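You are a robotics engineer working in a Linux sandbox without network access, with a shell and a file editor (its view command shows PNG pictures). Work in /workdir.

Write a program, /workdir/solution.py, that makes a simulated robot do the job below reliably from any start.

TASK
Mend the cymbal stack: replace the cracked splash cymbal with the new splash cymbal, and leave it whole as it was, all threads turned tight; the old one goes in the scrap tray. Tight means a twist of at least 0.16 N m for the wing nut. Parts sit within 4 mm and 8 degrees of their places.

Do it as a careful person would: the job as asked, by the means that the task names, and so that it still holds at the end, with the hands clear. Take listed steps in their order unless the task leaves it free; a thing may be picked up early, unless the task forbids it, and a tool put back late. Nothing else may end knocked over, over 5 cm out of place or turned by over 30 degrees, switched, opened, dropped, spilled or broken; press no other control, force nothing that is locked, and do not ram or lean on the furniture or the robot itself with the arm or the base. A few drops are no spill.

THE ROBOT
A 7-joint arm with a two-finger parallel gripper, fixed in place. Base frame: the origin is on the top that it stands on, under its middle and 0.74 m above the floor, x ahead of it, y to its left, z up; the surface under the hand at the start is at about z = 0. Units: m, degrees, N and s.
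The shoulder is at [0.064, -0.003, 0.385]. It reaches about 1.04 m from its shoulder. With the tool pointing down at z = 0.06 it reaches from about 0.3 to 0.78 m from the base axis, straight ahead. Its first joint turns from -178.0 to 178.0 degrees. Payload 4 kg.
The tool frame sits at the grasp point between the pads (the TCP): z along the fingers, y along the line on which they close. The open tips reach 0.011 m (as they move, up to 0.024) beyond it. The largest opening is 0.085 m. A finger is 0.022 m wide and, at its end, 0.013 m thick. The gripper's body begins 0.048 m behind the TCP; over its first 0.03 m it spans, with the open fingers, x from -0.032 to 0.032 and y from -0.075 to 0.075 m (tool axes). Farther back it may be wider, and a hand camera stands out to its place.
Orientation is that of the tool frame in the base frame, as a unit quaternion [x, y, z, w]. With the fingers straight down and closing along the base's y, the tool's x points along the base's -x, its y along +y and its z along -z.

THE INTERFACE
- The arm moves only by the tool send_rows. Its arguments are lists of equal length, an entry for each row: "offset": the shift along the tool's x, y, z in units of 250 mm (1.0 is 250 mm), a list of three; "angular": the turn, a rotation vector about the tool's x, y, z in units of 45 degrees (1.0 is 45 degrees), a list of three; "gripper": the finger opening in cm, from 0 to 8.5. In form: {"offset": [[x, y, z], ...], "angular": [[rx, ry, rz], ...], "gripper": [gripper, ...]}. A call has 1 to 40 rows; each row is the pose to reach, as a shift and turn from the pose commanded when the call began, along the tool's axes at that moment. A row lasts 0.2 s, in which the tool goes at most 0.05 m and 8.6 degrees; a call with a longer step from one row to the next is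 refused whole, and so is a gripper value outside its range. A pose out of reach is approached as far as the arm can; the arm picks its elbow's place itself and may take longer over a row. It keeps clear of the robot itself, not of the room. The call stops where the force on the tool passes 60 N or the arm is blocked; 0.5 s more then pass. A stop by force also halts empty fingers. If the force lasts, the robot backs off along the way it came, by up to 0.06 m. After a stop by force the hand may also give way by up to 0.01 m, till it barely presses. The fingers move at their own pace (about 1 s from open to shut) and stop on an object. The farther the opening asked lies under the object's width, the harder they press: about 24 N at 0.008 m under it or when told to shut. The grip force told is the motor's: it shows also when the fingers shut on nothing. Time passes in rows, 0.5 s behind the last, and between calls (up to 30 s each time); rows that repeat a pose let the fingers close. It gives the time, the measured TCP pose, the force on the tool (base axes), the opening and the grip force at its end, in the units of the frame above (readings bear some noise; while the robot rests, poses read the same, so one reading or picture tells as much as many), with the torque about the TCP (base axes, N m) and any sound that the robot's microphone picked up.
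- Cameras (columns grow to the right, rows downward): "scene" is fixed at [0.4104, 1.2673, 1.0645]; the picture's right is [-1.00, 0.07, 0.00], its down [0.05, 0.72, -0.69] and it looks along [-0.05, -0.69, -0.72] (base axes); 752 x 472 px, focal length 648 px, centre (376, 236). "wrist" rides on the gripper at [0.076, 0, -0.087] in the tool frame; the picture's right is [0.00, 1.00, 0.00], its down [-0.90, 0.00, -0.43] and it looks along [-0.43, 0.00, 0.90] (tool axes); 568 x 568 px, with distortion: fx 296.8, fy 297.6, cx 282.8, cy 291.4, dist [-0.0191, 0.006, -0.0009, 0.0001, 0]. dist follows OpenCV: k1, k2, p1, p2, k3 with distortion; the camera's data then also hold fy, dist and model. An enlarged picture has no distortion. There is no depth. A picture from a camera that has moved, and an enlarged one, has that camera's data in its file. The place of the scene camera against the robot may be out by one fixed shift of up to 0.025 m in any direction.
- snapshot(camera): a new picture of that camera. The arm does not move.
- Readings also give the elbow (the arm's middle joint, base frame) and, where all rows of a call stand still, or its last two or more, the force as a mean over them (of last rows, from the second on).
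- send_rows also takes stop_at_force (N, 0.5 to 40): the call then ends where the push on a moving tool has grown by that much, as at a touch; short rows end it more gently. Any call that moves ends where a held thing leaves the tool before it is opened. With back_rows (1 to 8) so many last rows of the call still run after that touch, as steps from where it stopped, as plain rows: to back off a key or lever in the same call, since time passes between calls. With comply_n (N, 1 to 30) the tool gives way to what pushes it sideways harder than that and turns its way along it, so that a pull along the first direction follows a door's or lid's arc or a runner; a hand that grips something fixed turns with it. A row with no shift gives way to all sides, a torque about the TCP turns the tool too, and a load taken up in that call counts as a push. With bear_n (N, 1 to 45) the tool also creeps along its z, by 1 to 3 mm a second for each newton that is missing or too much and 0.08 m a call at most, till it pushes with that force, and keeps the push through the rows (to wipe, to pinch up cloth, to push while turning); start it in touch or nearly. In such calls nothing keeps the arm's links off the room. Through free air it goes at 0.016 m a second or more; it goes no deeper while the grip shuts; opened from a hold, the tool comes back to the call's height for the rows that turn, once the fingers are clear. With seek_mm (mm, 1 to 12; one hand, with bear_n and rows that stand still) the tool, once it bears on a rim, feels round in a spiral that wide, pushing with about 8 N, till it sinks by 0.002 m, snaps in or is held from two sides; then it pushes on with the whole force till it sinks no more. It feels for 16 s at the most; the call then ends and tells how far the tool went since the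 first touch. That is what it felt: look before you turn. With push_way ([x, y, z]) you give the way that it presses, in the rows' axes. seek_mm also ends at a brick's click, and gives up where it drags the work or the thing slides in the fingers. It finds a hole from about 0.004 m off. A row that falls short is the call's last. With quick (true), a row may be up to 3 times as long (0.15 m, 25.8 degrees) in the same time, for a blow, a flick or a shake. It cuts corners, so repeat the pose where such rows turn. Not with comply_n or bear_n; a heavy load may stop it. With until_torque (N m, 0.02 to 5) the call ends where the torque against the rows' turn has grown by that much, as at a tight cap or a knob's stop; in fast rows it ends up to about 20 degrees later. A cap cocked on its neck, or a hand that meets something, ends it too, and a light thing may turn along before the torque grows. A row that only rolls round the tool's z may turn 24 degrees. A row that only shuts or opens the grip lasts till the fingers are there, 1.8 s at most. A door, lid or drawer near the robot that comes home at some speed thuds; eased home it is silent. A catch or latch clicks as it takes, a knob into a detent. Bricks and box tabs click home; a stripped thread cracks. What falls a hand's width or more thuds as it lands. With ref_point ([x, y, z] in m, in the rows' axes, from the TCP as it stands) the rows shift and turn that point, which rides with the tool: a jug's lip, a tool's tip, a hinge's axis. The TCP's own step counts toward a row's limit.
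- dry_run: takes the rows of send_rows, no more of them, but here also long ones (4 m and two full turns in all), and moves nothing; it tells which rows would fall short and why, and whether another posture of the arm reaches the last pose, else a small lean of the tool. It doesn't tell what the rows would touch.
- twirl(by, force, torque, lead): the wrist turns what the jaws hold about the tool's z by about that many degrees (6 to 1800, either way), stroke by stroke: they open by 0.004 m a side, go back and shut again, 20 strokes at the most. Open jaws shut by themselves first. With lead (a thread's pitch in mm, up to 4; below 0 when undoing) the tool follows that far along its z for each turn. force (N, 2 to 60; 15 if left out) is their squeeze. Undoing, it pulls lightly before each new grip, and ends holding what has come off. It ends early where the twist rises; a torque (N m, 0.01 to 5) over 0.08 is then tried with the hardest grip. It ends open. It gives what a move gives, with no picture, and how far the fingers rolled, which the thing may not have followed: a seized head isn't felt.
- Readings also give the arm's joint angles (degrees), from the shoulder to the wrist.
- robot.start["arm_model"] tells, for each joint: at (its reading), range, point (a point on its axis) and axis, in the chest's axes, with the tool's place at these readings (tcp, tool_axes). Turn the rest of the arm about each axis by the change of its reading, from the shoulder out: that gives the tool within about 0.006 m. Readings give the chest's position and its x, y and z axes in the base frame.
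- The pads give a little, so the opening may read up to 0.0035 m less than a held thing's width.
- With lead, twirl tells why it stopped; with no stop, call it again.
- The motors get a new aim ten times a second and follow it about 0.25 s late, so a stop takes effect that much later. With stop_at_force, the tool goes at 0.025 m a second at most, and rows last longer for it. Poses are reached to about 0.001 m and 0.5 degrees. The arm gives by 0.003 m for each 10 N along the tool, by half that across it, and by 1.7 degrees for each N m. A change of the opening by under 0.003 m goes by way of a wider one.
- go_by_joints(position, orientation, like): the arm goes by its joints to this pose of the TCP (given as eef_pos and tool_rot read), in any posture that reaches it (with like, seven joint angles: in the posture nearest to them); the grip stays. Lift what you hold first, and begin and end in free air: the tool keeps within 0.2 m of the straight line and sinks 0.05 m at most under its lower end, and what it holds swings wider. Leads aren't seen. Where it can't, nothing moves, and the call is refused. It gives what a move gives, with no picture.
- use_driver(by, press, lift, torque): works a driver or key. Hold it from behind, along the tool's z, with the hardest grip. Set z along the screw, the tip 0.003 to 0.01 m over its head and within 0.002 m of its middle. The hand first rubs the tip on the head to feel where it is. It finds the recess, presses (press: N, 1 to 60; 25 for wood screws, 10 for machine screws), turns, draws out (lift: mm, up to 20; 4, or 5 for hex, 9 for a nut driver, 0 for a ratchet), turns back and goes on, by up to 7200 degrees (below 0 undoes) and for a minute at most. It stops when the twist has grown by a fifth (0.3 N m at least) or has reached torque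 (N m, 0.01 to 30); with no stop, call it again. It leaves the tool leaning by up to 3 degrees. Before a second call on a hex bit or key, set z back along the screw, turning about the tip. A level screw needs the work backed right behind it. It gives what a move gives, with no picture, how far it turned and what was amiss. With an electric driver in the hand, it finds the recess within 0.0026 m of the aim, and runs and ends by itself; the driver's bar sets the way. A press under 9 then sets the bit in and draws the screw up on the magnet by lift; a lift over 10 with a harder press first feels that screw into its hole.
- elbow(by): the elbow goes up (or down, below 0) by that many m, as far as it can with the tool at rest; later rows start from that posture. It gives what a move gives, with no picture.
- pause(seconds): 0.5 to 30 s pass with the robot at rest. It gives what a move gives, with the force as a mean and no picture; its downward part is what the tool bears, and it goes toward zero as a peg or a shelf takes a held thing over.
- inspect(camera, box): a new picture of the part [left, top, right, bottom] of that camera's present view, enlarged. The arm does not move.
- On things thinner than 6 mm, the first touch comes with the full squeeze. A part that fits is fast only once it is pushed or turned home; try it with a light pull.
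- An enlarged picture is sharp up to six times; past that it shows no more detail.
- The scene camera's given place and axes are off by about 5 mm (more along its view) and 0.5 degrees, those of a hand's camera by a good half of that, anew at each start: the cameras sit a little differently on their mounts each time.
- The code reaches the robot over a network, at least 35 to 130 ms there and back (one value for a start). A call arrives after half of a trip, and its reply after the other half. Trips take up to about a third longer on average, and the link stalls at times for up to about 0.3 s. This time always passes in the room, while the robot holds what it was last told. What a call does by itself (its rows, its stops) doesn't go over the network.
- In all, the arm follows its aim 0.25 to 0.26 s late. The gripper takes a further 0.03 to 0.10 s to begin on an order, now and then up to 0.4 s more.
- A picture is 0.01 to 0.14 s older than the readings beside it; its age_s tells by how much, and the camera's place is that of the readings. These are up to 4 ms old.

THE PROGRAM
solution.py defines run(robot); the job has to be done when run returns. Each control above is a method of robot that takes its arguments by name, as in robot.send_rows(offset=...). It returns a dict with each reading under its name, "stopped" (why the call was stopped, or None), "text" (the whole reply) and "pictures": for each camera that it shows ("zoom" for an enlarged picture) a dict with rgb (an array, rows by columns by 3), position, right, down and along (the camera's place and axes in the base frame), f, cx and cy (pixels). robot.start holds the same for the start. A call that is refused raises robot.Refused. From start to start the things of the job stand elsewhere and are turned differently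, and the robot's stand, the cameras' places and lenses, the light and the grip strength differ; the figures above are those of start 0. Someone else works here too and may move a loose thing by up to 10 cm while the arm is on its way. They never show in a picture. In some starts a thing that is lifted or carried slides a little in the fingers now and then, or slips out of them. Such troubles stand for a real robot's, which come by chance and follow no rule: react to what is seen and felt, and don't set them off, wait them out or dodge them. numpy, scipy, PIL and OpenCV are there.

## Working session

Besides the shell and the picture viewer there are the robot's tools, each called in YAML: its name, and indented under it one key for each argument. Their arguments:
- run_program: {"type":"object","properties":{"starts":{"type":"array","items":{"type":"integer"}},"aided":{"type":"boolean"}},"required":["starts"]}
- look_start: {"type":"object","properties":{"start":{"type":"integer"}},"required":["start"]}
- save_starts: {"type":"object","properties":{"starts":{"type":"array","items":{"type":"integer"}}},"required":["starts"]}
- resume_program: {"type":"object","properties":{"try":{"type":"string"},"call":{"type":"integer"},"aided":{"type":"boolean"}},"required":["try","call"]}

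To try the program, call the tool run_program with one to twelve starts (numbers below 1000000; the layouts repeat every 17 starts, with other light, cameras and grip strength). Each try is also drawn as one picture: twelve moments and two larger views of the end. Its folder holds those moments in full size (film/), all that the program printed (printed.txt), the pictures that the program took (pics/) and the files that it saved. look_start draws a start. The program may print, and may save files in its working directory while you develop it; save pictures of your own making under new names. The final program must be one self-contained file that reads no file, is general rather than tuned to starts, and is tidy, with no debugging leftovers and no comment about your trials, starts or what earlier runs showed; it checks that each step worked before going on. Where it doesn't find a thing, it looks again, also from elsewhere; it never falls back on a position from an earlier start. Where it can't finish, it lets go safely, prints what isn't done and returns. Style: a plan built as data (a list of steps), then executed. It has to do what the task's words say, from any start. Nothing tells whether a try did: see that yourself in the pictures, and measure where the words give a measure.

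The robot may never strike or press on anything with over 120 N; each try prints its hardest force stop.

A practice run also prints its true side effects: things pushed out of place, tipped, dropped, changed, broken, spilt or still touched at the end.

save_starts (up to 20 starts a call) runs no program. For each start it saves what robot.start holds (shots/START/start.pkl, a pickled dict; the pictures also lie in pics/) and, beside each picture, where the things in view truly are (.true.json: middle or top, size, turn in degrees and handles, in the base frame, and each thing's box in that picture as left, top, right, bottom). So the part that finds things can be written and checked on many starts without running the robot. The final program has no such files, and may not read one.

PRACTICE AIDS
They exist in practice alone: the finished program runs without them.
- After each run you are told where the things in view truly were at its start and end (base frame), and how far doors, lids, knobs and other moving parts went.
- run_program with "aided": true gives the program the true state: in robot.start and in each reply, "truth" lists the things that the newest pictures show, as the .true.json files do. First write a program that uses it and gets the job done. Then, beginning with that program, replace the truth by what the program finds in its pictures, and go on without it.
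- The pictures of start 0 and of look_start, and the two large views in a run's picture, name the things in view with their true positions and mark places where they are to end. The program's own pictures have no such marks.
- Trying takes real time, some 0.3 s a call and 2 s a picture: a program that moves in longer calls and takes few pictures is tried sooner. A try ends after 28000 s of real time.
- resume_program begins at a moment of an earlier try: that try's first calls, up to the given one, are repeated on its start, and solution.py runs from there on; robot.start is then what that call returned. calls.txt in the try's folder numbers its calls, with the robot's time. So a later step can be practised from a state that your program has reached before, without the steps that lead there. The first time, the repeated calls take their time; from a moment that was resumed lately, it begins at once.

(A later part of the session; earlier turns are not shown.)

```bash
cd /workdir && cat src/e_parts.py && sed -n 1,300p src/f_job.py
```

```text
class Eye:
    """The robot's cameras."""

    def __init__(self, robot, arm):
        self.robot, self.arm = robot, arm
        picture = robot.start["pictures"]["wrist"]
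        place, axes = camera_pose(picture)
        self.mount = arm.tool.T @ (place - arm.tcp), arm.tool.T @ axes
        self.whole = self.view(picture)

    def view(self, picture):
        view = View(picture, self.mount, self.arm.tcp, self.arm.tool)
        view.hide_hand(self.arm.gap)
        return view

    def room(self):
        picture = self.robot.snapshot(camera="scene")["pictures"]["scene"]
        return View(picture, camera_pose(picture))

    def look(self, point=None, radius=None):
        """A picture from the hand: the whole view, or an enlarged one of what lies round a point."""
        if point is None:
            return self.view(self.robot.snapshot(camera="wrist")["pictures"]["wrist"])
        self.whole.tcp, self.whole.tool = self.arm.tcp, self.arm.tool
        self.whole.remount(self.mount)
        size, middle = min(self.whole.clear.shape), self.whole.project(point)
        reach = np.abs(self.whole.project(circle(point, radius, self.whole.axes)) - middle).max()
        side = int(np.clip(2 * reach, size / 6, size))
        left, top = np.clip(middle - side / 2, 0, size - side).astype(int).tolist()
        reply = self.robot.inspect(camera="wrist", box=[left, top, left + side, top + side])
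        return self.view(reply["pictures"]["zoom"])


# ----------------------------------------------------------------------------------------------
# The parts

@dataclass(frozen=True)
class Part:
    """A part with a bore; its place is the middle of the bore's lower end."""
    name: str
    look: Round
    radius: float
    top: float
    seat: float

    def outlines(self, view, place, axes):
        """The edges that it shows in a view, in its own axes."""
        return [circle(z * UP, radius) for radius, z in self.look.rims]

    def fit(self, view, place, axes, frame, spread, trials=(0.0,)):
        """Its place and axes as a picture shows them, and the share of its edges that is seen there.

        spread tells how far it may be shifted along each axis of the frame and turned about it;
        the fit is begun from each of the trial shifts along the frame's first axis.
        """
        edges = self.outlines(view, place, axes)

        def pose(values):
            return place + frame @ values[:3], turn(frame @ values[3:]) @ axes

        def placed(values):
            middle, turned = pose(values)
            return [(view, middle + edge @ turned.T, 0.0) for edge in edges]

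        fits = [fit_outlines(placed, np.r_[shift, np.zeros(5)], np.array(spread), (0.004, 0.002, 0.001, 0.0006), 0.0002) for shift in trials]
        values, _, shares = max(fits, key=lambda fit: np.mean(fit[2]) - 10 * abs(fit[0][0]))
        return (*pose(values), np.mean(shares))


@dataclass(frozen=True)
class Knob(Part):
    """A part that is gripped from above, with the TCP so far over its place."""
    over: float
    opened: float
    shut: float
    width: float

    def spheres(self, hold):
        return np.array([[*(hold.bore + hold.axes[:, 2] * 0.012), self.radius]])


@dataclass(frozen=True)
class Dish(Part):
    """A cymbal: the height of its rim over its place, the pitch of pads that lie flat on its brim,
    how far past its middle it rocks, and how far the rim stays ahead of the TCP in a pinch."""
    rim: float
    brim: float
    pivot: float
    lead: float
    width: float = 0.002

    def outlines(self, view, place, axes):
        band = np.vstack([circle((self.rim + z) * UP, self.radius) for z in (-SHEET / 2, SHEET / 2)])
        return [(view.hull(place + band @ axes.T, 240) - place) @ axes]

    def rocked(self, place, heading, tilt):
        """The near point of the rim when that is lifted till the cymbal tilts so much."""
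        arm = complex(self.radius + self.pivot, self.rim) * np.exp(1j * math.radians(tilt))
        return place + ahead(heading) * (self.pivot - arm.real) + UP * arm.imag

    def spheres(self, hold):
        rim = circle(hold.bore + self.rim * hold.axes[:, 2], self.radius - 0.003, hold.axes, 20)
        brim = circle(hold.bore + self.rim * 0.6 * hold.axes[:, 2], self.radius * 0.6, hold.axes, 10)
        return np.vstack([np.c_[rim, [0.005] * 20], np.c_[brim, [0.008] * 10], [*hold.bore, 0.02]])


NUT = Knob("wing nut", NUT_LOOK, WING_RADIUS, NUT_HEIGHT, NUT_SEAT, over=0.027, opened=0.036, shut=0.0, width=0.022)
FELT = Knob("middle felt", FELT_LOOK, FELT_RADIUS, FELT_HEIGHT, FELT_SEAT, over=0.025, opened=0.052, shut=0.03, width=0.037)
CHIME = Dish("chime", CHIME_LOOK, CHIME_RADIUS, CHIME_HEIGHT, CHIME_SEAT, rim=0.0193, brim=16.0, pivot=CHIME_FOOT, lead=0.005)
OLD = Dish("cracked splash", OLD_LOOK, SPLASH_RADIUS, SHEET, SPLASH_SEAT, rim=-0.01475, brim=-9.6, pivot=0.018, lead=-0.005)
NEW = dataclasses.replace(OLD, name="new splash", look=NEW_LOOK)
LYING = dataclasses.replace(OLD, name="splash that lies on its rim", rim=0.0, pivot=SPLASH_RADIUS)


@dataclass
class Hold:
    """A part in the fingers: its bore and its axes in tool axes, and which way up the hand is."""
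    part: Part
    bore: np.ndarray
    axes: np.ndarray
    side: int = 1


@dataclass(frozen=True)
class Pinch:
    """The hand at the rim of a cymbal that stands at a place."""
    dish: Dish
    place: np.ndarray
    heading: float
    pitch: float
    side: int
    lead: float

    @property
    def axes(self):
        return facing(self.heading, self.pitch, self.side)

    @property
    def tilt(self):
        """The cymbal's tilt when its brim lies flat between the pads."""
        return self.pitch - self.dish.brim

    def row(self, tilt, opening, slack=0.0, back=0.0, up=0.0):
        """The row that has the lower pad at the rim, or by slack under it, as far as the table allows."""
        _, across, forward = (self.axes * [1, self.side, 1]).T
        place = (self.dish.rocked(self.place, self.heading, tilt) - self.lead * forward
                 + (max(opening - SHEET, 0) / 2 - slack) * across - back * ahead(self.heading))
        lowest = TIP_REACH * -forward[2] + (opening / 2 + 0.011) * across[2] + 0.0008
        return at(place, max(place[2], lowest) + up), self.axes, opening

    def poses(self):
        rows = [self.row(0, 0.022, back=0.045, up=0.04), self.row(0, 0.022, back=0.04), self.row(0, 0.022),
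                self.row(self.tilt, 0.0, up=0.08)]
        return [row[:2] for row in rows]

    def ramp(self):
        """Rows that open the hand and steepen it to a ramp, off which the rim then slides."""
        steps = zip(np.linspace(self.pitch, 45, 7), (0.008, 0.012, 0.016, 0.02, 0.025, 0.03, 0.03))
        rows = [dataclasses.replace(self, pitch=pitch).row(self.tilt, opening) for pitch, opening in steps]
        steps = zip(np.linspace(self.lead, 0.032, 12), np.linspace(self.tilt, 12, 12))
        rows += [dataclasses.replace(self, pitch=45, lead=lead).row(tilt, 0.03) for lead, tilt in steps]
        return rows + [(rows[-1][0] + k * (0.025 * UP - 0.012 * ahead(self.heading)), *rows[-1][1:]) for k in (0, 1, 2, 3)]

    def hold(self):
        """How the cymbal ends up in the fingers; tilted steeply, it slides till its bore meets the pin."""
        tcp = self.row(self.tilt, 0.0)[0]
        axes = turn(np.cross(UP, ahead(self.heading)) * self.tilt)
        pivot = self.dish.pivot * ahead(self.heading)
        bore = self.axes.T @ (self.place + pivot - axes @ pivot - tcp) + [0, 0, 0.004 if self.tilt > 27 else 0.0]
        return Hold(self.dish, bore, self.axes.T @ axes, self.side)


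def spiral(step, rings, heading=0.0, stretch=1.0):
    """Level offsets on a honeycomb, from the middle outward; stretched, it goes farther along the heading than across."""
    way, side = ahead(heading), ahead(heading + 90)
    spots = [(i + j / 2, j * math.sqrt(0.75)) for i, j in itertools.product(range(-2 * rings, 2 * rings + 1), repeat=2)]
    spots = sorted((round(math.hypot(u, v * stretch), 2), math.atan2(v, u), u, v) for u, v in spots)
    return [step * (u * way + v * side) for reach, _, u, v in spots if reach <= rings]


# ----------------------------------------------------------------------------------------------
# The job

class Job:
    """The steps of the job, with what is known of where each part is."""

    def __init__(self, robot):
        self.robot = robot
        self.room = Room()
        self.planner = Planner(Chain(robot.start), self.room)
        self.arm = Arm(robot, self.planner)
        self.eye = Eye(robot, self.arm)
        self.where = {NUT: "rod", CHIME: "rod", FELT: "rod", OLD: "rod", NEW: "holder"}
        self.places, self.lanes = {}, {}
        self.rod = self.hold = None
        self.doubted = np.zeros(3)
        self.tare = self.stroke_end = self.turned = 0.0

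    # Looking

    def look_down(self, place, height, radius=None, headings=range(0, 360, 30)):
        """A picture from so high above a place, with the fingers out of the way."""
        def station(heading):
            axes = facing(heading)
            return Station([(place + height * UP + 0.12 * height * axes[:, 0] - axes @ self.eye.mount[0], axes)], heading)
        self.arm.go([station(heading) for heading in headings])
        return self.eye.look() if radius is None else self.eye.look(place, radius)

    def note(self, part, place):
        self.places[part] = place
        self.room.note(part.name, place, [(part.radius, place[2] + part.top)])
        if self.where[part] == "holder":
            self.room.note("holder", place, HOLDER_TIERS)

    def forget(self, part):
        self.places.pop(part, None)
        self.room.things.pop(part.name, None)

    def note_stack(self):
        self.room.note("stack", self.rod, STAND_TIERS + [(part.radius, part.seat + part.top)
                                                         for part, where in self.where.items() if where == "rod"])

    def note_tray(self, sighting):
        if sighting.score < 0.45:
            raise Trouble("the scrap tray is not to be seen")
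        self.room.tray = sighting.place[:2], sighting.heading

    def lookouts(self):
        """Places over which the stack may be in view, the most likely first."""
        start, scene = at(self.arm.tcp, 0.0), self.eye.room()
        guesses = sorted((STACK_LOOK.spot(view, start, 0.45) for view in (self.eye.whole, scene)), key=lambda guess: -guess.score)
        tray = spot_tray([scene], start)
        middle = (start + tray.place) / 2 if tray.score > 0.3 else start
        places = [guess.place for guess in guesses if guess.score > 0.3] + [middle]
        places += [turn(UP * angle) @ middle for angle in (15, -15, 30, -30)]
        return [place * np.clip(np.linalg.norm(place), 0.42, 0.6) / np.linalg.norm(place) for place in places]

    def survey(self):
        lookouts = self.lookouts()
        self.arm.move(at(self.arm.tcp, max(self.arm.tcp[2], 0.43)), opening=0.085)
        for place in lookouts:
            first = self.look_down(place, 0.53, headings=[heading_of(place), heading_of(place) + 180])
            stack = STACK_LOOK.spot(first, place, 0.35)
            if stack.score > 0.6:
                break
        else:
            raise Trouble("the cymbal stack is not to be seen")
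        self.rod = stack.place
        self.note_stack()
        heading = heading_of(first.tool[:, 1])
        views = [first] if apart(place, self.rod) < 0.06 else [first, self.look_down(self.rod, 0.53, headings=[heading])]
        views.append(self.look_down(self.rod, 0.53, headings=[heading + 180]))
        for view in views:
            view.hide(np.vstack([circle(at(self.rod, z), SPLASH_RADIUS + 0.006, count=24) for z in (0.085, 0.115)]))
        self.room.chart(*map_table(views, self.rod))
        self.note_tray(spot_tray(views, self.rod))
        new = max((NEW_LOOK.spot(view, self.rod, 0.45, HOLDER_SEAT, [(self.rod, 0.1)]) for view in views), key=lambda new: new.score)
        if new.score < 0.6:
            raise Trouble("the new splash is not to be seen")
        self.note(NEW, new.place)

    def measure(self):
        """Finds the rod and the hand camera's true mount from close pictures of the stack."""
        chime, heading = at(self.rod, CHIME_SEAT + CHIME_HEIGHT), heading_of(self.arm.tool[:, 1])
        rounds = []
        for swing, sense in itertools.product((0, 30, -30), (1, -1)):
            shots = [(0, [0.04, 0, 0.13]), (90, [0.05, 0.045, 0.09]), (180, [0.05, -0.045, 0.09]), (180, [0.01, 0, 0.065])]
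            rounds.append(Station([(chime - facing(heading + swing + sense * angle) @ seen, facing(heading + swing + sense * angle))
                                   for angle, seen in shots]))
        views = []
        for pose in self.arm.go(rounds).poses:
            self.arm.move(*pose, rest=1)
            views.append(self.eye.look(chime - 0.02 * UP, 0.075))
        self.eye.mount, rod, agreement = calibrate(views, self.eye.mount, self.rod)
        if agreement < 0.62:
            raise Trouble("the pictures of the stack do not agree")
        self.rod = rod
        self.note_stack()

    def sight_stack(self, view):
        """Makes sure that the stand is where it was, by the topmost cymbal or felt on it."""
        top = next((part for part in (CHIME, FELT, OLD, NEW) if self.where[part] == "rod"), None)
        look = top.look if isinstance(top, Dish) else SEATED_FELT_LOOK
        sighting = look.spot(view, self.rod, 0.11, top.seat if top else SPLASH_SEAT - FELT_HEIGHT)
        place = at(look.refine(view, sighting.place), 0.0)
        if sighting.score > 0.45 and apart(place, self.rod) > 0.003:
            self.rod = place
            self.note_stack()
            raise Trouble("the stand is no longer where it was")

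    def locate(self, part):
        """Looks for a loose part where it was left, then all round."""
        base = HOLDER_SEAT if self.where[part] == "holder" else 0.0
        last = at(self.places[part], base)
        for shift, heading in [(0.0, 0), (0.0, 180)] + [(0.13, heading) for heading in range(0, 360, 90)]:
            near = last + shift * ahead(heading)
            try:
                view = self.look_down(near, 0.34, 0.125 + part.radius, range(heading - 90, heading + 91, 30) if shift or heading else range(0, 360, 30))
            except Trouble:
                continue
            taken = [(self.rod, 0.06)] + [(place, other.radius) for other, place in self.places.items() if other is not part and place is not None]
            for half, least in ((0.01, 0.6), (0.125, 0.4 if part is NUT else 0.5)):
                sighting = part.look.spot(view, near, half, base, taken)
                if sighting.score > least:
                    self.note(part, part.look.refine(view, sighting.place))
                    return sighting
        raise Trouble(f"the {part.name} is not to be seen")

    def confirm(self, part, place):
        """A last close look before the fingers go to a part; a place that has been checked anew is trusted."""
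        view = self.eye.look(place + part.top * UP / 2, part.radius + 0.025)
        seen, _, share = part.fit(view, place, np.eye(3), np.eye(3), (0.002, 0.002, 0.0005, 0.7, 0.7, 0.1))
        if share > 0.55 and apart(seen, place) < 0.004:
            return at(seen, place[2])
        if apart(place, self.doubted) < 0.003:
            return place
        self.doubted = place
        if self.where[part] == "rod":
            self.sight_stack(self.look_down(place, 0.3))
        raise Trouble(f"the {part.name} may no longer be where it was")

    def sight_hold(self):
        """Where the held part's bore is seen in tool axes, and its axes; the chime is told by the felt in its cup."""
        hold, tool = self.hold, self.arm.tool
        part, inset = (FELT, SHEET * hold.axes[:, 2] + [0, 0, 0.0006]) if hold.part is CHIME else (hold.part, 0.0)
        if isinstance(hold.part, Knob):
            spread = (0.003, 0.0005, 0.003, 0.5, 4.0, 0.3)
        else:
            spread = (0.005, 0.001, 0.008 if hold.part is CHIME else 0.0003, 1.2, 0.3, 1.2)
        view = self.eye.look(self.bore(), hold.part.radius * 1.25 + 0.012)
        seen, axes, share = part.fit(view, self.arm.tcp + tool @ (hold.bore + inset), tool @ hold.axes, tool, spread,
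                                     (0.0, -0.005, 0.005, -0.01, 0.01))
        return dataclasses.replace(hold, bore=tool.T @ (seen - self.arm.tcp) - inset, axes=tool.T @ axes) if share > 0.7 else None

    # Holding

    def took(self, hold):
        self.hold, self.where[hold.part] = hold, "hand"
        self.planner.load = hold.part.spheres(hold)
        self.forget(hold.part)
        self.note_stack()

    def left(self, where):
        self.where[self.hold.part] = where
        self.hold, self.planner.load = None, np.zeros((0, 4))
        self.note_stack()

    def holds(self, part):
        return self.arm.squeeze > 5 and 0.0012 < self.arm.gap and abs(self.arm.gap - part.width) < 0.005

    def shut_on(self, part):
        self.arm.grip(part.shut)
        if not self.holds(part):
            self.arm.grip(0.062)
            self.arm.shift(0.05 * UP)
            raise Trouble(f"the fingers missed the {part.name}")

    def bore(self):
        return self.arm.tcp + self.arm.tool @ self.hold.bore

    def sink(self, height, step, force=3.0):
        """Lowers the held part till its bore is at that height; False where it touched on the way."""
        return self.arm.shift((height - self.bore()[2]) * UP, step=step, stop_at_force=force)

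    def lift(self, height):
        self.arm.shift(max(height - self.bore()[2], 0.0) * UP, step=0.01)
        if not self.holds(self.hold.part):
            raise Slipped(f"the {self.hold.part.name} is not in the fingers")

    # Taking

    def take_knob(self, part):
        if self.where[part] == "rod":
            place, headings = at(self.rod, part.seat), range(0, 360, 30)
        else:
            sighting = self.locate(part)
            place = self.places[part]
            headings = (sighting.heading + 90, sighting.heading - 90) if part is NUT else range(0, 360, 30)
        self.arm.move(self.arm.place, opening=part.opened)
        grip = place + part.over * UP
        stations = [Station([(grip + rise * UP, facing(heading)) for rise in (0.065, 0.0)]) for heading in headings]
        self.arm.go(stations, ignore=(part.name, "stack" if self.where[part] == "rod" else ""))
        place = self.confirm(part, place)
        grip = place + part.over * UP
        self.arm.move(grip + 0.03 * UP)
        if not self.arm.move(grip, step=0.004, stop_at_force=4):
            self.arm.move(grip + 0.065 * UP)
            raise Trouble(f"the fingers touched something on the way to the {part.name}")
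        self.arm.settle(grip)
        self.shut_on(part)
        self.took(Hold(part, self.arm.tool.T @ (place - self.arm.tcp) * [1, 0, 1], self.arm.tool.T))
        self.lift(place[2] + 0.075)

    def pinches(self, dish, where, place, sides=(1, -1), step=6):
        """Stations at the rim of a cymbal; a steeper hand spares the wrist, but tilts the cymbal more."""
        pitches = {"rod": (16.0,) if dish is CHIME else (-3.0, 3.0), "holder": (3.0, 9.0, 15.0, 21.0), "table": (40.0,)}[where]
        pinches = [Pinch(dish, place, heading_of(place) + swing, pitch, side, 0.009 if where == "table" else dish.lead)
                   for swing in range(-150, 151, step) for pitch in pitches for side in sides]
        return [Station(pinch.poses(), pinch, (pinch.pitch - pitches[0]) / (4 if where == "rod" else 8)) for pinch in pinches]

    def take_dish(self, dish):
        where = self.where[dish]
        if where != "rod":
            self.locate(dish)
        place = at(self.rod, dish.seat) if where == "rod" else self.places[dish]
        self.arm.move(self.arm.place, opening=0.022)
        pinch = self.arm.go(self.pinches(dish, where, place), ignore=("stack",) if where == "rod" else (dish.name, where)).way
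        self.confirm(dish, place)
        ready = pinch.row(0, 0.022, slack=0.003, back=0.033)
        self.arm.move(*pinch.row(0, 0.022, slack=0.003, back=0.04, up=0.012))
        arrived = self.arm.move(*ready, step=0.004, stop_at_force=4)
        if arrived:
            self.arm.settle(ready[0])
            play = self.arm.place - ready[0]
            arrived = self.arm.move(pinch.row(0, 0.022, slack=0.003)[0] + play, step=0.004, stop_at_force=3)
        if not arrived:
            self.arm.move(*pinch.row(0, 0.022, back=0.045, up=0.004))
            self.arm.shift(0.04 * UP)
            raise Trouble(f"the fingers touched something on the way to the {dish.name}")
        rows = [pinch.row(tilt, 0.022) for tilt in np.linspace(0, pinch.tilt, int(pinch.tilt / 2.5) + 2)]
        rows += [pinch.row(pinch.tilt, opening) for opening in (0.017, 0.012, 0.012, 0.007, 0.0, 0.0, 0.0)]
        self.arm.send([(place + play, axes, opening) for place, axes, opening in rows])
        if not self.holds(dish):
            self.leave_rim(pinch)
            raise Trouble(f"the fingers missed the {dish.name}")
        self.took(pinch.hold())
        self.lift(place[2] + 0.08)

    # Putting down

    def leave_rim(self, pinch):
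        """Lets a pinched cymbal rock down on what it touches, and draws the fingers out."""
        play = self.arm.place - pinch.row(pinch.tilt, 0.0)[0]
        rows = [pinch.row(pinch.tilt, 0.013)] * 2
        rows += [pinch.row(tilt, 0.013) for tilt in np.linspace(pinch.tilt, 0, int(pinch.tilt / 2.5) + 2)]
        opening = 0.013 if pinch.place[2] < 0.01 else 0.022
        rows += [pinch.row(0, opening, slack=0.004, back=back) for back in (0, 0, 0.005, 0.01, 0.015, 0.02, 0.03, 0.04)]
        self.arm.send([(place + play, axes, opening) for place, axes, opening in rows])
        self.arm.move(pinch.row(0, opening, back=0.045, up=0.04)[0])

    def free_spots(self, part):
        """Places on the bare table round the stack, each with a cost that grows as it gets cramped, far or in the way."""
        cells = grid(self.rod, 0.35, 0.025).reshape(-1, 2)
        spots = np.c_[cells, np.full(len(cells), 0.01)]
        room = np.minimum(self.room.lookup(self.room.table_margin, spots), self.room.distance(spots)) - part.radius
        cost = (np.maximum(0.07 - room, 0) / 0.03) ** 2 + (np.linalg.norm(cells - self.rod[:2], axis=1) / 0.25) ** 2
        for user, lane in self.lanes.items():
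            if user is not part:
                aside = np.linalg.norm(cells[:, None] - lane[:, :2], axis=2) - part.radius
                cost += (np.maximum(0.04 - (outside(aside, lane[:, 2] - part.top) - lane[:, 3]).min(axis=1), 0) / 0.02) ** 2
        return [(at(cells[i], 0.0), cost[i]) for i in np.argsort(cost) if room[i] > 0.012]

    def chime_stations(self, sides):
        return [Station(station.poses[::-1], dataclasses.replace(station.way, lead=CHIME.lead), cost)
                for spot, cost in self.free_spots(CHIME)[:60] for station in self.pinches(CHIME, "table", spot, sides, 20)]

    def reserve(self):
        """Notes the lanes in which the arm will work low over the table, so that nothing gets parked in them."""
        def keep(user, stations, ignore):
            for station in self.planner.rank(stations, self.arm.joints, ignore)[:1]:
                self.lanes[user] = self.planner.sweep(station)

        on_rod = self.pinches(OLD, "rod", at(self.rod, OLD.seat))
        keep(OLD, on_rod, ("stack",))
        keep(NEW, self.pinches(NEW, "holder", self.places[NEW]), (NEW.name, "holder", "stack"))
        keep("tray", self.tray_stations((1, -1)), ("tray", "stack"))
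        keep(CHIME, self.chime_stations((1, -1)), ())

    def park(self):
        part = self.hold.part
        if part in (OLD, NEW):
            stations = [station for spot, cost in self.free_spots(part)[:20] for station in self.lay_stations(spot, (self.hold.side,), 30, cost)]
            return self.lay(self.arm.go(stations), "table")
        if part is CHIME:
            stations = self.chime_stations((self.hold.side,))
        else:
            stations = [Station([(spot + (part.over + rise) * UP, facing(heading)) for rise in (0.06, 0.0)], cost=cost)
                        for spot, cost in self.free_spots(part)[:30] for heading in range(0, 360, 45)]
        station = self.arm.go(stations, ignore=(), level=self.level())
        self.sink(0.016, 0.02, 6)
```

```bash
cd /workdir && sed -n 300,660p src/f_job.py
```

```text
        self.sink(0.016, 0.02, 6)
        if self.sink(-0.006, 0.002) or self.bore()[2] > (0.018 if part is CHIME else 0.011):
            self.room.note(f"something under the {part.name}", self.bore(), [(0.04, TRAY_RIM)])
            self.lift(0.07)
            raise Trouble(f"the {part.name} did not come down on the table")
        place = station.way.place if part is CHIME else at(self.bore(), 0.0)
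        self.left("table")
        if part is CHIME:
            self.leave_rim(station.way)
        else:
            self.arm.grip(part.opened)
            self.arm.shift(0.065 * UP)
        self.note(part, place)

    def level(self):
        """The tool direction that has to stay upright while the part is carried."""
        return self.hold.axes[:, 2] if self.hold.part is CHIME else None

    def lay_stations(self, place, sides, step, cost=0.0, offset=0 * UP):
        """Ways to bring the far edge of a held splash down, so that it comes to lie at a place; an offset is come in from."""
        stations = []
        for heading, pitch, side in itertools.product(range(0, 360, step), (22.0, 17.0), sides):
            pinch = Pinch(LYING, place + offset + 0.003 * ahead(heading), heading, pitch, side, OLD.lead)
            touch, ramp = pinch.row(pinch.tilt, 0.0)[0], pinch.ramp()
            way = [touch + 0.07 * UP - 0.03 * ahead(heading) + 5 * offset, touch + 0.012 * UP + 2.5 * offset, touch + 0.007 * UP]
            if offset @ ahead(heading) < 0.001:
                poses = [(spot, pinch.axes) for spot in way] + [ramp[i][:2] for i in (6, -4, -1)]
                stations.append(Station(poses, pinch, cost + (22 - pitch) / 3))
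        return stations

    def tray_stations(self, sides):
        middle, turned = self.room.tray
        offsets = [0 * UP] + [0.012 * ahead(turned + angle) for angle in range(0, 360, 90)]
        return [station for offset in offsets for station in self.lay_stations(at(middle, TRAY_FLOOR), sides, 10, 1.5 * offset.any(), offset)]

    def lay(self, station, where):
        pinch = station.way
        self.arm.move(*station.poses[1], step=0.015, stop_at_force=3)
        self.arm.move(*station.poses[2], step=0.004, stop_at_force=2)
        self.arm.shift(-0.013 * UP, step=0.002, stop_at_force=2)
        if not self.holds(self.hold.part):
            raise Slipped(f"the {self.hold.part.name} is not in the fingers")
        self.left(where)
        play = self.arm.place - pinch.row(pinch.tilt, 0.0)[0]
        self.arm.send([(place + play, axes, opening) for place, axes, opening in pinch.ramp()])

    def scrap(self):
        station = self.arm.go(self.tray_stations((self.hold.side,)), ignore=("tray",))
        tray = spot_tray([self.eye.look()], self.room.tray[0], 0.26)
        if tray.score > 0.5 and apart(tray.place, self.room.tray[0]) > 0.012:
            self.note_tray(tray)
            raise Trouble("the scrap tray is no longer where it was")
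        self.lay(station, "tray")

    def felt_lies_flat(self):
        """Whether the rod has gone into the felt in the held chime, and has not lifted it."""
        seen = self.sight_hold()
        return seen is not None and abs(seen.bore[1] - self.hold.bore[1]) < 0.0015

    def thread(self):
        """Lowers the held part over the rod, feeling round for its bore."""
        part = self.hold.part
        depth = ROD_TOP - (0.004 if part is NUT else 0.007 if part is CHIME else 0.009)
        self.hold = self.sight_hold() or self.hold
        self.arm.settle(at(self.rod, self.bore()[2]), self.hold.bore, tries=1)
        if self.sink(ROD_TOP + 0.006, 0.005):
            splash = part in (OLD, NEW)
            for offset in spiral(0.0022, 4, heading_of(self.arm.tool[:, 2]), 2.5) if splash else spiral(0.0016, 2):
                self.arm.settle(at(self.rod + offset, ROD_TOP + 0.004), self.hold.bore)
                through = self.sink(depth, 0.001) or (part is NUT and self.bore()[2] < depth + 0.001)
                if through and (part is not CHIME or self.felt_lies_flat()):
                    return
                self.lift(ROD_TOP + 0.004)
                if through:
                    self.hold = self.sight_hold() or self.hold
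        self.lift(0.19)
        raise Trouble(f"the {part.name} does not go over the rod")

    def seat(self):
        """Lowers the threaded part to its seat; where it catches on the rod's sleeve, it feels round for the way on."""
        part, middle, offsets = self.hold.part, self.arm.place, spiral(0.0013, 1)[1:]
        while True:
            touched = not (self.sink(part.seat + 0.005, 0.003) and self.sink(part.seat - 0.005, 0.001))
            if touched and self.bore()[2] < part.seat + 0.0035:
                return
            if not touched or not offsets:
                self.lift(0.19)
                raise Trouble(f"the {part.name} does not seat")
            offsets.sort(key=lambda offset: offset @ self.arm.force)
            self.arm.shift(0.003 * UP)
            self.arm.move(at(middle + offsets.pop(), self.arm.place[2]), step=0.0005, stop_at_force=2)

    def stack(self):
        hold, part = self.hold, self.hold.part
        if isinstance(part, Dish):
            stations = self.pinches(part, "rod", at(self.rod, part.seat), (hold.side,))
            for station in stations:
                station.poses = [(at(self.rod, 0.19) - station.way.axes @ hold.bore, station.way.axes)] + station.poses[2::-1]
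        else:
            stations = [Station([(at(self.rod, z + part.over), facing(heading)) for z in (0.19, part.seat)]) for heading in range(0, 360, 30)]
        station = self.arm.go(stations, ignore=("stack",), level=self.level())
        self.sight_stack(self.eye.look())
        self.thread()
        self.seat()
        self.left("rod")
        if isinstance(part, Dish):
            self.leave_rim(station.way)
        else:
            self.arm.grip(part.opened)
            self.arm.move(at(self.rod, 0.22))

    # The nut: the hand works it in strokes of half a turn; angles count anticlockwise from the stroke's end

    def nut_stations(self, headings, angles):
        """Stations over the rod, with the hand at one of the headings and at one of the angles of its stroke."""
        return [Station([(at(self.rod, z + NUT.over), facing(heading - angle + turned)) for z, turned in
                         ((0.19, angle), (NUT_SEAT, angle), (NUT_SEAT, 90), (NUT_SEAT, 0), (NUT_SEAT, 90), (NUT_SEAT, 180))],
                        (heading - angle, angle), rank / 10)
                for heading in headings for rank, angle in enumerate(angles)]

    def grip_nut(self, angles):
        """Grips the nut on the rod between its wings."""
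        top = at(self.rod, NUT_SEAT + NUT_HEIGHT)
        self.sight_stack(self.look_down(top, 0.2))
        wings = NUT_LOOK.spot(self.eye.look(top, 0.04), self.rod, 0.003, NUT_SEAT).heading
        self.arm.move(self.arm.place, opening=NUT.opened)
        station = self.arm.go(self.nut_stations((wings + 90, wings - 90), angles), ignore=("stack",))
        self.stroke_end, self.turned = station.way
        grip = station.poses[1][0]
        self.arm.move(grip + 0.036 * UP)
        if not self.arm.move(grip, step=0.004, stop_at_force=4):
            self.arm.move(*station.poses[0])
            raise Trouble("the fingers touched the nut from above")
        self.arm.settle(grip)
        self.shut_on(NUT)

    def roll(self, to, step, lead, **options):
        """Rolls the hand to an angle of its stroke, rising by lead for each turn; False where that was cut short."""
        place, start = self.arm.place, self.turned

        def row(angle):
            return at(place, max(place[2] + lead * (angle - start) / 360, NUT_SEAT + NUT.over - 0.001)), facing(self.stroke_end + angle)

        angles = np.linspace(start, to, math.ceil(abs(to - start) / step) + 1)[1:]
        done = self.arm.send([(*row(angle), self.arm.opening) for angle in angles], **options)
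        self.turned = to if done else (heading_of(self.arm.tool[:, 1]) - self.stroke_end + 90) % 360 - 90
        self.arm.place, self.arm.axes = row(self.turned)
        return done

    def wind(self, to, step=22.5, **options):
        """Turns the nut along its thread; a hand that is off centre swings round the rod, which tells where that is."""
        before, start = self.arm.tcp, self.turned
        done = self.roll(to, step, THREAD_PITCH, **options)
        if abs(self.turned - start) > 120:
            self.rod = self.rod + 0.5 * at((before + self.arm.tcp) / 2 - self.rod, 0.0)
        return done

    def grip_anew(self, to):
        """Lets go of the nut, goes to the other end of the stroke and grips it again."""
        self.arm.move(self.arm.place, opening=0.062)
        self.arm.move(at(self.rod, self.arm.place[2]))
        self.roll(to, 22.5, 0.0)
        self.shut_on(NUT)

    def nut_is_fast(self):
        """Tries the nut with a light pull."""
        place = self.arm.place
        self.arm.move(place, rest=3)
        rest, fast = self.arm.force[2], False
        for rise in (0.0015, 0.003, 0.0045):
            self.arm.move(place + rise * UP, rest=3)
            fast = self.arm.force[2] - rest < -2.5
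            if fast:
                break
        self.arm.move(place)
        return fast

    def unscrew(self):
        self.grip_nut(range(0, 101, 20))
        self.wind(self.turned + 50, 8.0)
        strokes = round(2 * (THREAD_TOP - NUT_SEAT) / THREAD_PITCH)
        for stroke in range(2 * strokes):
            self.wind(180)
            if stroke >= strokes - 2 and not self.nut_is_fast():
                break
            self.grip_anew(0)
        else:
            raise Trouble("the nut does not come off")
        self.took(Hold(NUT, np.array([0.0, 0.0, NUT.over]), self.arm.tool.T))
        self.lift(0.19)

    def twist(self, samples=4):
        """The torque about the rod, as a mean."""
        return np.mean([self.arm.read(self.robot.pause(seconds=0.5))["torque"][2] for _ in range(samples)])

    def set_nut_on(self):
        self.stroke_end, self.turned = self.arm.go(self.nut_stations(range(0, 360, 15), [180]), ignore=("stack",)).way
        self.sight_stack(self.eye.look())
        self.tare = self.twist()
        self.thread()
        self.sink(THREAD_TOP - 0.004, 0.001, 4)
        self.left("rod")

    def start_thread(self):
        if not self.holds(NUT):
            self.grip_nut(range(180, 79, -20))
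            if self.nut_is_fast():
                return
        for _ in range(6):
            self.wind(0, 15.0, bear_n=4)
            self.arm.place = at(self.arm.place, self.arm.tcp[2] - 0.001)
            fast = self.nut_is_fast()
            self.grip_anew(180)
            if fast:
                return
        raise Trouble("the nut does not take the thread")

    def nip_up(self):
        """Turns the nut on in small steps till it is tight; False where it turns out to be still running free."""
        for step in range(20):
            if self.turned < 1:
                self.grip_anew(180)
            self.wind(max(self.turned - 5, 0))
            twist = self.twist() - self.tare
            if twist > 1.45 * TIGHT:
                return True
            if step >= 3 and twist < 0.25 * TIGHT:
                break
        return False

    def tighten(self):
        if not self.holds(NUT):
            self.grip_nut(range(180, 79, -20))
        for _ in range(22):
            if self.turned < 1:
                self.grip_anew(180)
            near = self.arm.place[2] - NUT.over < NUT_SEAT + 0.002
            if not self.wind(0, 10.0 if near else 22.5, until_torque=0.1) and self.nip_up():
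                return self.back_off()
        raise Trouble("the nut does not get tight")

    # Steps

    def bring(self, part, goal):
        if self.where[part] == goal:
            return
        if self.hold is None:
            if part is NUT and self.where[part] == "rod":
                self.unscrew()
            else:
                (self.take_dish if isinstance(part, Dish) else self.take_knob)(part)
        {"table": self.park, "tray": self.scrap, "rod": self.set_nut_on if part is NUT else self.stack}[goal]()

    def lies_in_tray(self, view):
        sighting = OLD.look.spot(view, self.room.tray[0], 0.1, TRAY_FLOOR + SPLASH_HEIGHT - SHEET)
        return sighting.score > 0.35 and self.room.off_tray(sighting.place) < -SPLASH_RADIUS / 2

    def check_tray(self):
        if not (self.lies_in_tray(self.eye.look()) or self.lies_in_tray(self.look_down(at(self.room.tray[0], 0.0), 0.36))):
            raise Trouble("the cracked splash is not to be seen in the tray")

    def check_stack(self):
        view = self.look_down(at(self.rod, NUT_SEAT), 0.25, 0.1)
        if STACK_LOOK.spot(view, self.rod, 0.01).score < 0.6 or NUT.look.spot(view, self.rod, 0.01, NUT_SEAT).score < 0.35:
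            raise Trouble("the stack does not look whole")

    # After trouble

    def back_off(self):
        """Takes the fingers off the nut, where they hold it on the rod."""
        if self.hold is None and self.holds(NUT):
            self.arm.grip(0.062)
            self.arm.shift(0.08 * UP)

    def recover(self):
        """Finds out whether a part that left the fingers has fallen back on the rod or the holder, or into the tray."""
        part, last = self.hold.part, at(self.bore(), 0.0)
        seats = {"rod": at(self.rod, THREAD_TOP if part is NUT else part.seat)}
        if part is NEW:
            seats["holder"] = at(self.room.things["holder"][0][0], HOLDER_SEAT)
        self.left("table")
        self.note(part, last)
        self.arm.shift(0.04 * UP, opening=0.062)
        for where, place in seats.items():
            if apart(place, last) < 0.06 and part.look.spot(self.look_down(place, 0.2, part.radius + 0.03), place, 0.004, place[2]).score > 0.5:
                self.forget(part)
                self.where[part] = where
                return self.note_stack() if where == "rod" else self.note(part, place)
        if part is OLD and self.lies_in_tray(self.look_down(at(self.room.tray[0], 0.0), 0.36)):
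            self.forget(part)
            self.where[part] = "tray"

    def let_go(self):
        """Sets down what is still held, and lifts the hand clear."""
        if self.hold is not None:
            self.park()
        self.back_off()
        self.arm.move(at(self.arm.place, max(self.arm.place[2], 0.25)))

    def attempt(self, title, action, *arguments):
        """Runs a step, again where it meets with trouble; False where it could not be done."""
        slipped = False
        for _ in range(5):
            try:
                if slipped and self.hold is not None:
                    self.recover()
                slipped = False
                action(self, *arguments)
                return True
            except (Trouble, self.robot.Refused) as trouble:
                print(f"{title}: {trouble}")
                slipped = isinstance(trouble, Slipped) or (self.hold is not None and not self.holds(self.hold.part))
                try:
                    self.back_off()
                except (Trouble, self.robot.Refused):
                    pass
        return False


# Each step: its title, whether later steps depend on it, what to do and with what.
PLAN = [
    ("find the stack, the new splash and the tray", True, Job.survey),
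    ("measure the stack", True, Job.measure),
    ("plan where parts can be set down", True, Job.reserve),
    ("unscrew the wing nut and set it down", True, Job.bring, NUT, "table"),
    ("take off the chime with the top felt", True, Job.bring, CHIME, "table"),
    ("take off the middle felt", True, Job.bring, FELT, "table"),
    ("put the cracked splash in the scrap tray", True, Job.bring, OLD, "tray"),
    ("see that it lies in the tray", False, Job.check_tray),
    ("put the new splash on the rod", True, Job.bring, NEW, "rod"),
    ("put the middle felt back", True, Job.bring, FELT, "rod"),
    ("put the chime back with the top felt", True, Job.bring, CHIME, "rod"),
    ("set the wing nut on the rod", True, Job.bring, NUT, "rod"),
    ("start it on its thread", True, Job.start_thread),
    ("turn the wing nut tight", True, Job.tighten),
    ("see that the stack is whole", False, Job.check_stack),
]


def run(robot):
    job, undone = Job(robot), []
    for number, (title, needed, *step) in enumerate(PLAN):
        if job.attempt(title, *step):
            continue
        undone.append(title)
        if needed:
            undone += [later[0] for later in PLAN[number + 1:]]
            job.attempt("let go", Job.let_go)
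            break
    print("Not done: " + "; ".join(undone) if undone else "Done.")
```

```bash
cd /workdir && cat dev/lib.py dev/probe.py dev/t12.py dev/t21.py dev/tr.sh dev/pics.py dev/build.sh; ls runs | tail -20; ls runs/021_start18 runs/021_start18/pics | head -80
```

```text
import glob,pickle,sys,os,time
src=''.join(open(f).read() for f in sorted(glob.glob('/workdir/src/[a-y]_*.py')))
exec(compile(src,'sol','exec'))
np.set_printoptions(precision=2,suppress=True,linewidth=200)
def logs():
    for s in range(17):
        d=pickle.load(open(glob.glob(f'/workdir/runs/01[78]_start{s}/log.pkl')[0],'rb')); T={}
        for e in d['log']:
            for t in e['truth']: T.setdefault(t['name'],t)
        yield s,d,T
CAMERA_PLACE=np.array([0.076,0,-0.087]); CAMERA_AXES=np.array([[0.0, -0.9029, -0.4299], [1.0, 0.0, 0.0], [0.0, -0.4299, 0.9029]])
NOM=(CAMERA_PLACE,Rotation.from_matrix(CAMERA_AXES).as_matrix())
def mkview(e,mount=NOM):
    v=View(e['pic'],mount,e['tcp'],e['tool']); v.hide_hand(e['gap']); return v
def tile(ims,n,path='/workdir/v/m.png',labels=None):
    ims=[np.ascontiguousarray(np.clip(m,0,255).astype(np.uint8)[...,::-1]) for m in ims]
    H=max(m.shape[0] for m in ims); W=max(m.shape[1] for m in ims)
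    ims=[np.pad(m,((0,H-m.shape[0]),(0,W-m.shape[1]),(0,0))) for m in ims]
    for i,m in enumerate(ims): cv2.putText(m,str(labels[i] if labels else i),(3,14),0,0.5,(0,0,255),1)
    while len(ims)%n: ims.append(np.zeros_like(ims[0]))
    cv2.imwrite(path,np.vstack([np.hstack(ims[i:i+n]) for i in range(0,len(ims),n)]))
def dots(im,px,col=(0,255,0)):
    for p in np.round(px).astype(int).reshape(-1,2):
        if 0<=p[0]<im.shape[1] and 0<=p[1]<im.shape[0]: im[max(p[1]-1,0):p[1]+1,max(p[0]-1,0):p[0]+1]=col
import json
def loadpic(path):
    d=json.load(open(path.replace('.png','.json'))); d['rgb']=cv2.imread(path)[...,::-1].copy(); return d
def fileview(path,gap,mount=NOM):
    pic=loadpic(path); p,A=camera_pose(pic); tool=A@NOM[1].T
    v=View(pic,mount,p-tool@NOM[0],tool); v.hide_hand(gap); return v
def loadgo(folder,i=-1):
    R=pickle.load(open(folder+'/room.pkl','rb')); g=pickle.load(open(folder+'/gos.pkl','rb'))[i]
    room=Room(); room.cells=R['cells'].reshape(1,1,2); room.table_margin,room.tall_distance,room.unseen=R['table_margin'],R['tall_distance'],R['unseen']
    room.things,room.tray,room.wall=g['things'],g['tray'],g['wall']; pl=Planner(Chain(R['start']),room); pl.load=g['load']
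    return pl,g
def runpics(folder):
    meta=json.load(open(folder+'/meta.json')); calls=open(folder+'/calls.txt').read()
    files=sorted(f for f in glob.glob(folder+'/pics/*.png') if not os.path.basename(f).startswith('000'))
    files.sort(key=lambda f:int(os.path.basename(f).split('_')[0]))
    assert len(files)==len(meta),(len(files),len(meta))
    for m,f in zip(meta,files):
        m['file']=f; m['tcp']=np.array(m['tcp']); m['tool']=Rotation.from_quat(m['rot']).as_matrix()
        m['T']={}
        for t in m['truth']: m['T'].setdefault(t['name'],[]).append(t)
    return meta
def metaview(m,mount=None):
    pic=loadpic(m['file']); v=View(pic,mount or [np.array(x) for x in m['mount']],m['tcp'],m['tool']); v.hide_hand(m['gap']); return v


# ---- development probe ----
import pickle as _pk, json as _json, sys as _sys, time as _time, traceback as _tb
_run = run
class _Spy:
    def __init__(s, robot):
        s._r = robot; s.start = robot.start; s.Refused = robot.Refused; s.n = 0; s.f = open('trace.txt', 'w'); s.meta = []; s.t = 0; s.truth = {}; s.gos = []; s.last = robot.start
    def __getattr__(s, name):
        fn = getattr(s._r, name)
        def call(**kw):
            fr = _sys._getframe(1); who = []; job = None
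            while fr:
                if fr.f_code.co_name not in ('send', 'call', 'run', '<listcomp>', '<genexpr>', 'bring', 'travel') and fr.f_globals is globals(): who.append(fr.f_code.co_name)
                if isinstance(fr.f_locals.get('self'), Job): job = fr.f_locals['self']
                fr = fr.f_back
            who = '>'.join(who[::-1])
            try: o = fn(**kw)
            except s.Refused as e:
                s.f.write(f'REFUSED {who} {name} {e}\n'); s.f.flush(); raise
            s.n += 1; o0 = o
            if 'time' not in o: o = dict(s.last, pictures=o.get('pictures'), truth=o.get('truth'), text='')
            s.last = o; s.t = o['time']
            R = Rotation.from_quat(o['tool_rot']).as_matrix()
            ex = [l[:110] for l in o['text'].split('\n') if l and not l.startswith(('time', 'eef_pos', 'tool_rot', 'ft_force', 'torque', 'finger_gap', 'gripper_force', 'joint angles', 'elbow', 'chest', 'joints allow', 'truth', 'mean force'))]
            F = o.get('mean force', o['ft_force'])
            line = f"{s.n} {o['time']:.0f} {who} {np.round(np.array(o['eef_pos'])*1e3,1).tolist()} h{heading_of(R[:,1]):.0f} F{np.round(F,1).tolist()} T{o['torque'][2]} g{o['finger_gap']*1e3:.1f}/{o['gripper_force']:.0f}"
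            if name == 'go_by_joints': line += f" q{np.round(o['joint angles']).astype(int).tolist()} dq{np.abs(np.array(o['joint angles'])-kw['like']).max():.0f}"
            if o.get('pictures') and name in ('snapshot', 'inspect'):
                pic = list(o['pictures'].values())[0]
                tr = o.get('truth') or []
                s.meta.append(dict(n=s.n, who=who, cam=list(o['pictures'])[0], tcp=o['eef_pos'], rot=o['tool_rot'], gap=o['finger_gap'], truth=tr, f=pic['f'], cx=pic['cx'],
                                   mount=[m.tolist() for m in job.eye.mount] if job and hasattr(job, 'eye') else None, rod=None if job is None or getattr(job, 'rod', None) is None else job.rod.tolist(),
                                   hold=None if job is None or getattr(job, 'hold', None) is None else [job.hold.part.name, job.hold.bore.tolist(), job.hold.axes.tolist(), job.hold.side]))
                _json.dump(s.meta, open('meta.json', 'w'))
                line += ' PIC' + str(len(s.meta) - 1) + ' ' + ' '.join(f"{t['name'].split()[-1 if 'spl' not in t['name'] else 0]}{np.round(np.array(t.get('centre',t.get('top')))*1e3).astype(int).tolist()}/{t.get('tilt')}" for t in tr if any(k in t['name'] for k in ('splash', 'felt', 'chime', 'nut')))
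            s.f.write(line + ' ' + ' | '.join(ex) + '\n'); s.f.flush()
            return o0
        return call
def run(robot):
    spy = _Spy(robot)
    _spot = Round.spot
    def spot(self, *a, **k):
        r = _spot(self, *a, **k); spy.f.write(f'   spot r{self.rims[0][0]*1e3:.0f} {np.round(r.place*1e3,1).tolist()} {r.score:.2f} {r.heading}\n'); return r
    Round.spot = spot
    _go = Arm.go
    def go(self, *a, **k):
        room = self.planner.room
        if room.cells is not None and not hasattr(spy, 'mapped'):
            spy.mapped = 1; _pk.dump(dict(cells=room.cells[0, 0], table_margin=room.table_margin.astype('f4'), tall_distance=room.tall_distance.astype('f4'), unseen=room.unseen.astype('f4'), start={k: v for k, v in robot.start.items() if k != 'pictures'}), open('room.pkl', 'wb'))
        spy.gos.append(dict(n=spy.n, things=dict(room.things), tray=room.tray, wall=room.wall, load=self.planner.load, joints=self.joints, stations=[(x.poses, x.cost) for x in a[0]], k=k, a=a[1:])); _pk.dump(spy.gos, open('gos.pkl', 'wb'))
        t = _time.process_time(); r = _go(self, *a, **k); spy.f.write(f'   go cost {r.cost:.1f} of {len(a[0])} cpu {_time.process_time()-t:.1f}\n'); return r
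    Arm.go = go
    def peek(name, before):
        fn = getattr(Job, name)
        def inhand(job):
            job.eye.look(); job.eye.look(job.bore(), job.hold.part.radius + 0.012)
        def wrapped(self, *a, **k):
            if before: inhand(self)
            r = fn(self, *a, **k)
            if not before: inhand(self)
            return r
        setattr(Job, name, wrapped)
    for name in ('take_dish', 'take_knob', 'unscrew'): peek(name, False)
    peek('thread', True)
    _init = Trouble.__init__
    def init(self, *a): _init(self, *a); spy.f.write(f'   TROUBLE {a}\n')
    Trouble.__init__ = init
    try: _run(spy)
    except Exception: print(_tb.format_exc()[-900:]); spy.f.write(_tb.format_exc())
    spy.f.close()
__name__='x'
exec(open('/workdir/dev/t11.py').read().split('ims=[]')[0])
ims=[];lab=[]
for s,d,T in logs():
    t0=time.process_time()
    job=mkjob(s,d,T); job.reserve(); pl=job.planner; rod=job.rod; sts=[]; n,o=job.room.wall; print(s,round((heading_of(n)-T['cymbal stand']['yaw']-90+180)%360-180),round(o-rod[:2]@n,2),end=' ')
    def best(name,stations,ignore,col=None):
        r=pl.rank(stations,job.arm.joints,ignore)
        if not r: print(name,'NONE',end='; '); return None
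        w=r[0].way
        print(name,round(r[0].cost,1),f"p{w.pitch:.0f}s{w.side}" if isinstance(w,Pinch) else '',end='; ')
        if col: sts.append((r[0],col))
        return r[0]
    for p in (NUT,CHIME,FELT):
        if p is CHIME:
            h=best('chime',job.pinches(CHIME,'rod',at(rod,CHIME.seat)),('stack',)).way.hold()
            job.where[p]='table'; job.note_stack(); pl.load=CHIME.spheres(h)
            r=best('park',job.chime_stations((h.side,)),(),(255,255,255)); sp=r.way.place; pl.load=np.zeros((0,4))
        else: sp,c=job.free_spots(p)[0]; print(p.name[-4:],round(c,1),end='; ')
        job.where[p]='table'; job.note_stack(); job.note(p,sp)
    h=best('old',job.pinches(OLD,'rod',at(rod,OLD.seat)),('stack',),(255,0,0)).way.hold()
    job.where[OLD]='hand'; job.note_stack(); pl.load=OLD.spheres(h)
    best('tray',job.tray_stations(h),('tray',),(0,100,255)); pl.load=np.zeros((0,4))
    r=best('new',job.pinches(NEW,'holder',job.places[NEW]),(NEW.name,'holder'),(0,255,0))
    if r: best('put',job.pinches(NEW,'rod',at(rod,OLD.seat),(r.way.side,)),('stack',))
    job.where[NEW]=job.where[FELT]='rod'; job.note_stack(); job.room.things.pop(NEW.name)
    best('rechime',job.pinches(CHIME,'table',job.places[CHIME]),(CHIME.name,))
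    print(f'{time.process_time()-t0:.0f}s')
    ims.append(draw(job,sts)); lab.append(s)
tile(ims[:16] if 0 else [ims[i] for i in (0,1,2,4,7,8,10,11,12,13,14,16)],4,labels=(0,1,2,4,7,8,10,11,12,13,14,16))
import sys; sys.path.insert(0,'/workdir/dev')
from lib import *
P={p.name:p for p in (NEW,OLD,CHIME,FELT,NUT)}
NAMES={NEW.name:('new splash cymbal',0.007),OLD.name:('cracked splash cymbal',0.007),CHIME.name:('cymbal felt',-0.006),FELT.name:('cymbal felt',-0.006),NUT.name:('wing nut',-0.0115)}
rng=np.random.default_rng(0); R={}
for f in sorted(glob.glob('/workdir/runs/021_*')):
    if f.endswith('25'): continue
    for m in [m for m in runpics(f) if m['hold'] and m['cam']=='zoom']:
        name=m['hold'][0]; T=m['tool']; A=T@np.array(m['hold'][2]); b=m['tcp']+T@np.array(m['hold'][1]); v=metaview(m)
        n,dz=NAMES[name]; t=min(m['T'][n],key=lambda t:np.linalg.norm(np.array(t['centre'])-b)); tb=np.array(t['centre'])+dz*A[:,2]
        for off in (0,1):
            if 'splash' in name:
                part=P[name]; g=tb+T@[off*rng.uniform(-0.008,0.008),0,off*rng.uniform(-0.004,0.004)]
                p,A2,sh=part.fit(v,g,A,T,[0.005,0.001,0.0003,1.2,0.3,1.2],(0,-0.005,0.005,-0.01,0.01))
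            elif name=='chime':
                g=b+SHEET*A[:,2]+T@[off*rng.uniform(-0.008,0.008),0,off*rng.uniform(-0.004,0.004)]
                p,A2,sh=FELT.fit(v,g,A,T,[0.005,0.001,0.008,1.2,0.3,1.2],(0,-0.005,0.005,-0.01,0.01))
            else:
                g=b+T@[off*rng.uniform(-0.004,0.004),0,off*rng.uniform(0,0.006)]
                p,A2,sh=P[name].fit(v,g,A,T,[0.003,0.0005,0.003,0.5,4,0.3],(0,-0.005,0.005,-0.01,0.01))
            R.setdefault((name,off),[]).append(np.r_[(p-tb)@T*1e3,Rotation.from_matrix(A2@A.T).as_rotvec(degrees=True)@T,sh,(b-tb)@T*1e3])
for k,e in sorted(R.items()):
    e=np.array(e); print(k,len(e),'med',np.median(e,0)[:7],'\n      sd',e.std(0)[:6],'max',np.abs(e).max(0)[:6],'minsh %.2f'%e[:,6].min(),'prior sd',e.std(0)[7:])
#!/bin/bash
# tr.sh run from to [exclude-regex]
awk -v a=$2 -v b=$3 '{ if ($1 ~ /^[0-9]+$/) n=$1; if (n>=a && n<=b) print }' /workdir/runs/$1/trace.txt | grep -vE "${4:-zzzz}" | sed -E 's/>shift>move|>move|>go>go/ /; s/stopped in row ([0-9]+): the (force|torque).*/STOP\1/; s/ PIC([0-9]+) .*/ PIC\1/; s/, /,/g; s/  +/ /g' | cut -c1-${W:-170}
import sys; sys.path.insert(0,'/workdir/dev')
from lib import *
f='/workdir/runs/'+sys.argv[1]; meta=runpics(f); idx=[int(a) for a in sys.argv[2].split(',')]
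size=int(sys.argv[3]) if len(sys.argv)>3 else 480
ims=[]
for i in idx:
    im=cv2.imread(meta[i]['file'])[...,::-1]; ims.append(cv2.resize(im,(size,int(size*im.shape[0]/im.shape[1])),interpolation=cv2.INTER_AREA))
    print(i,meta[i]['who'],(meta[i]['tcp']*1e3).round(1),[(t['name'],(np.array(t.get('centre',t.get('top')))*1e3).round(1).tolist(),t.get('tilt')) for t in meta[i]['truth'] if any(k in t['name'] for k in ('splash','felt','chime','nut'))])
tile(ims,min(len(ims),max(1,1600//size)),labels=idx)
#!/bin/bash
cd /workdir
if [ "$1" = final ]; then cat src/[a-y]_*.py > solution.py; else cat src/[a-y]_*.py dev/probe.py > solution.py; fi
python3 -m pyflakes solution.py 2>/dev/null; python3 -c "import ast;ast.parse(open('solution.py').read())"; wc -l solution.py
018_start15
018_start16
019_start0
019_start3
019_start5
019_start8
020_start0
020_start8
021_start17
021_start18
021_start19
021_start21
021_start23
021_start24
021_start25
021_start26
021_start27
021_start28
021_start30
021_start31
runs/021_start18:
calls.txt
film
film.png
gos.pkl
meta.json
pics
printed.txt
solution.py
trace.txt

runs/021_start18/pics:
000_scene.json
000_scene.png
000_wrist.json
000_wrist.png
001_scene.json
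001_scene.png
005_wrist.json
005_wrist.png
008_wrist.json
008_wrist.png
012_zoom.json
012_zoom.png
014_zoom.json
014_zoom.png
017_zoom.json
017_zoom.png
019_zoom.json
019_zoom.png
106_wrist.json
106_wrist.png
107_zoom.json
107_zoom.png
130_wrist.json
130_wrist.png
131_zoom.json
131_zoom.png
147_wrist.json
147_wrist.png
148_zoom.json
148_zoom.png
167_wrist.json
167_wrist.png
168_zoom.json
168_zoom.png
183_zoom.json
183_zoom.png
187_zoom.json
187_zoom.png
191_zoom.json
191_zoom.png
195_zoom.json
195_zoom.png
198_zoom.json
198_zoom.png
203_zoom.json
203_zoom.png
```

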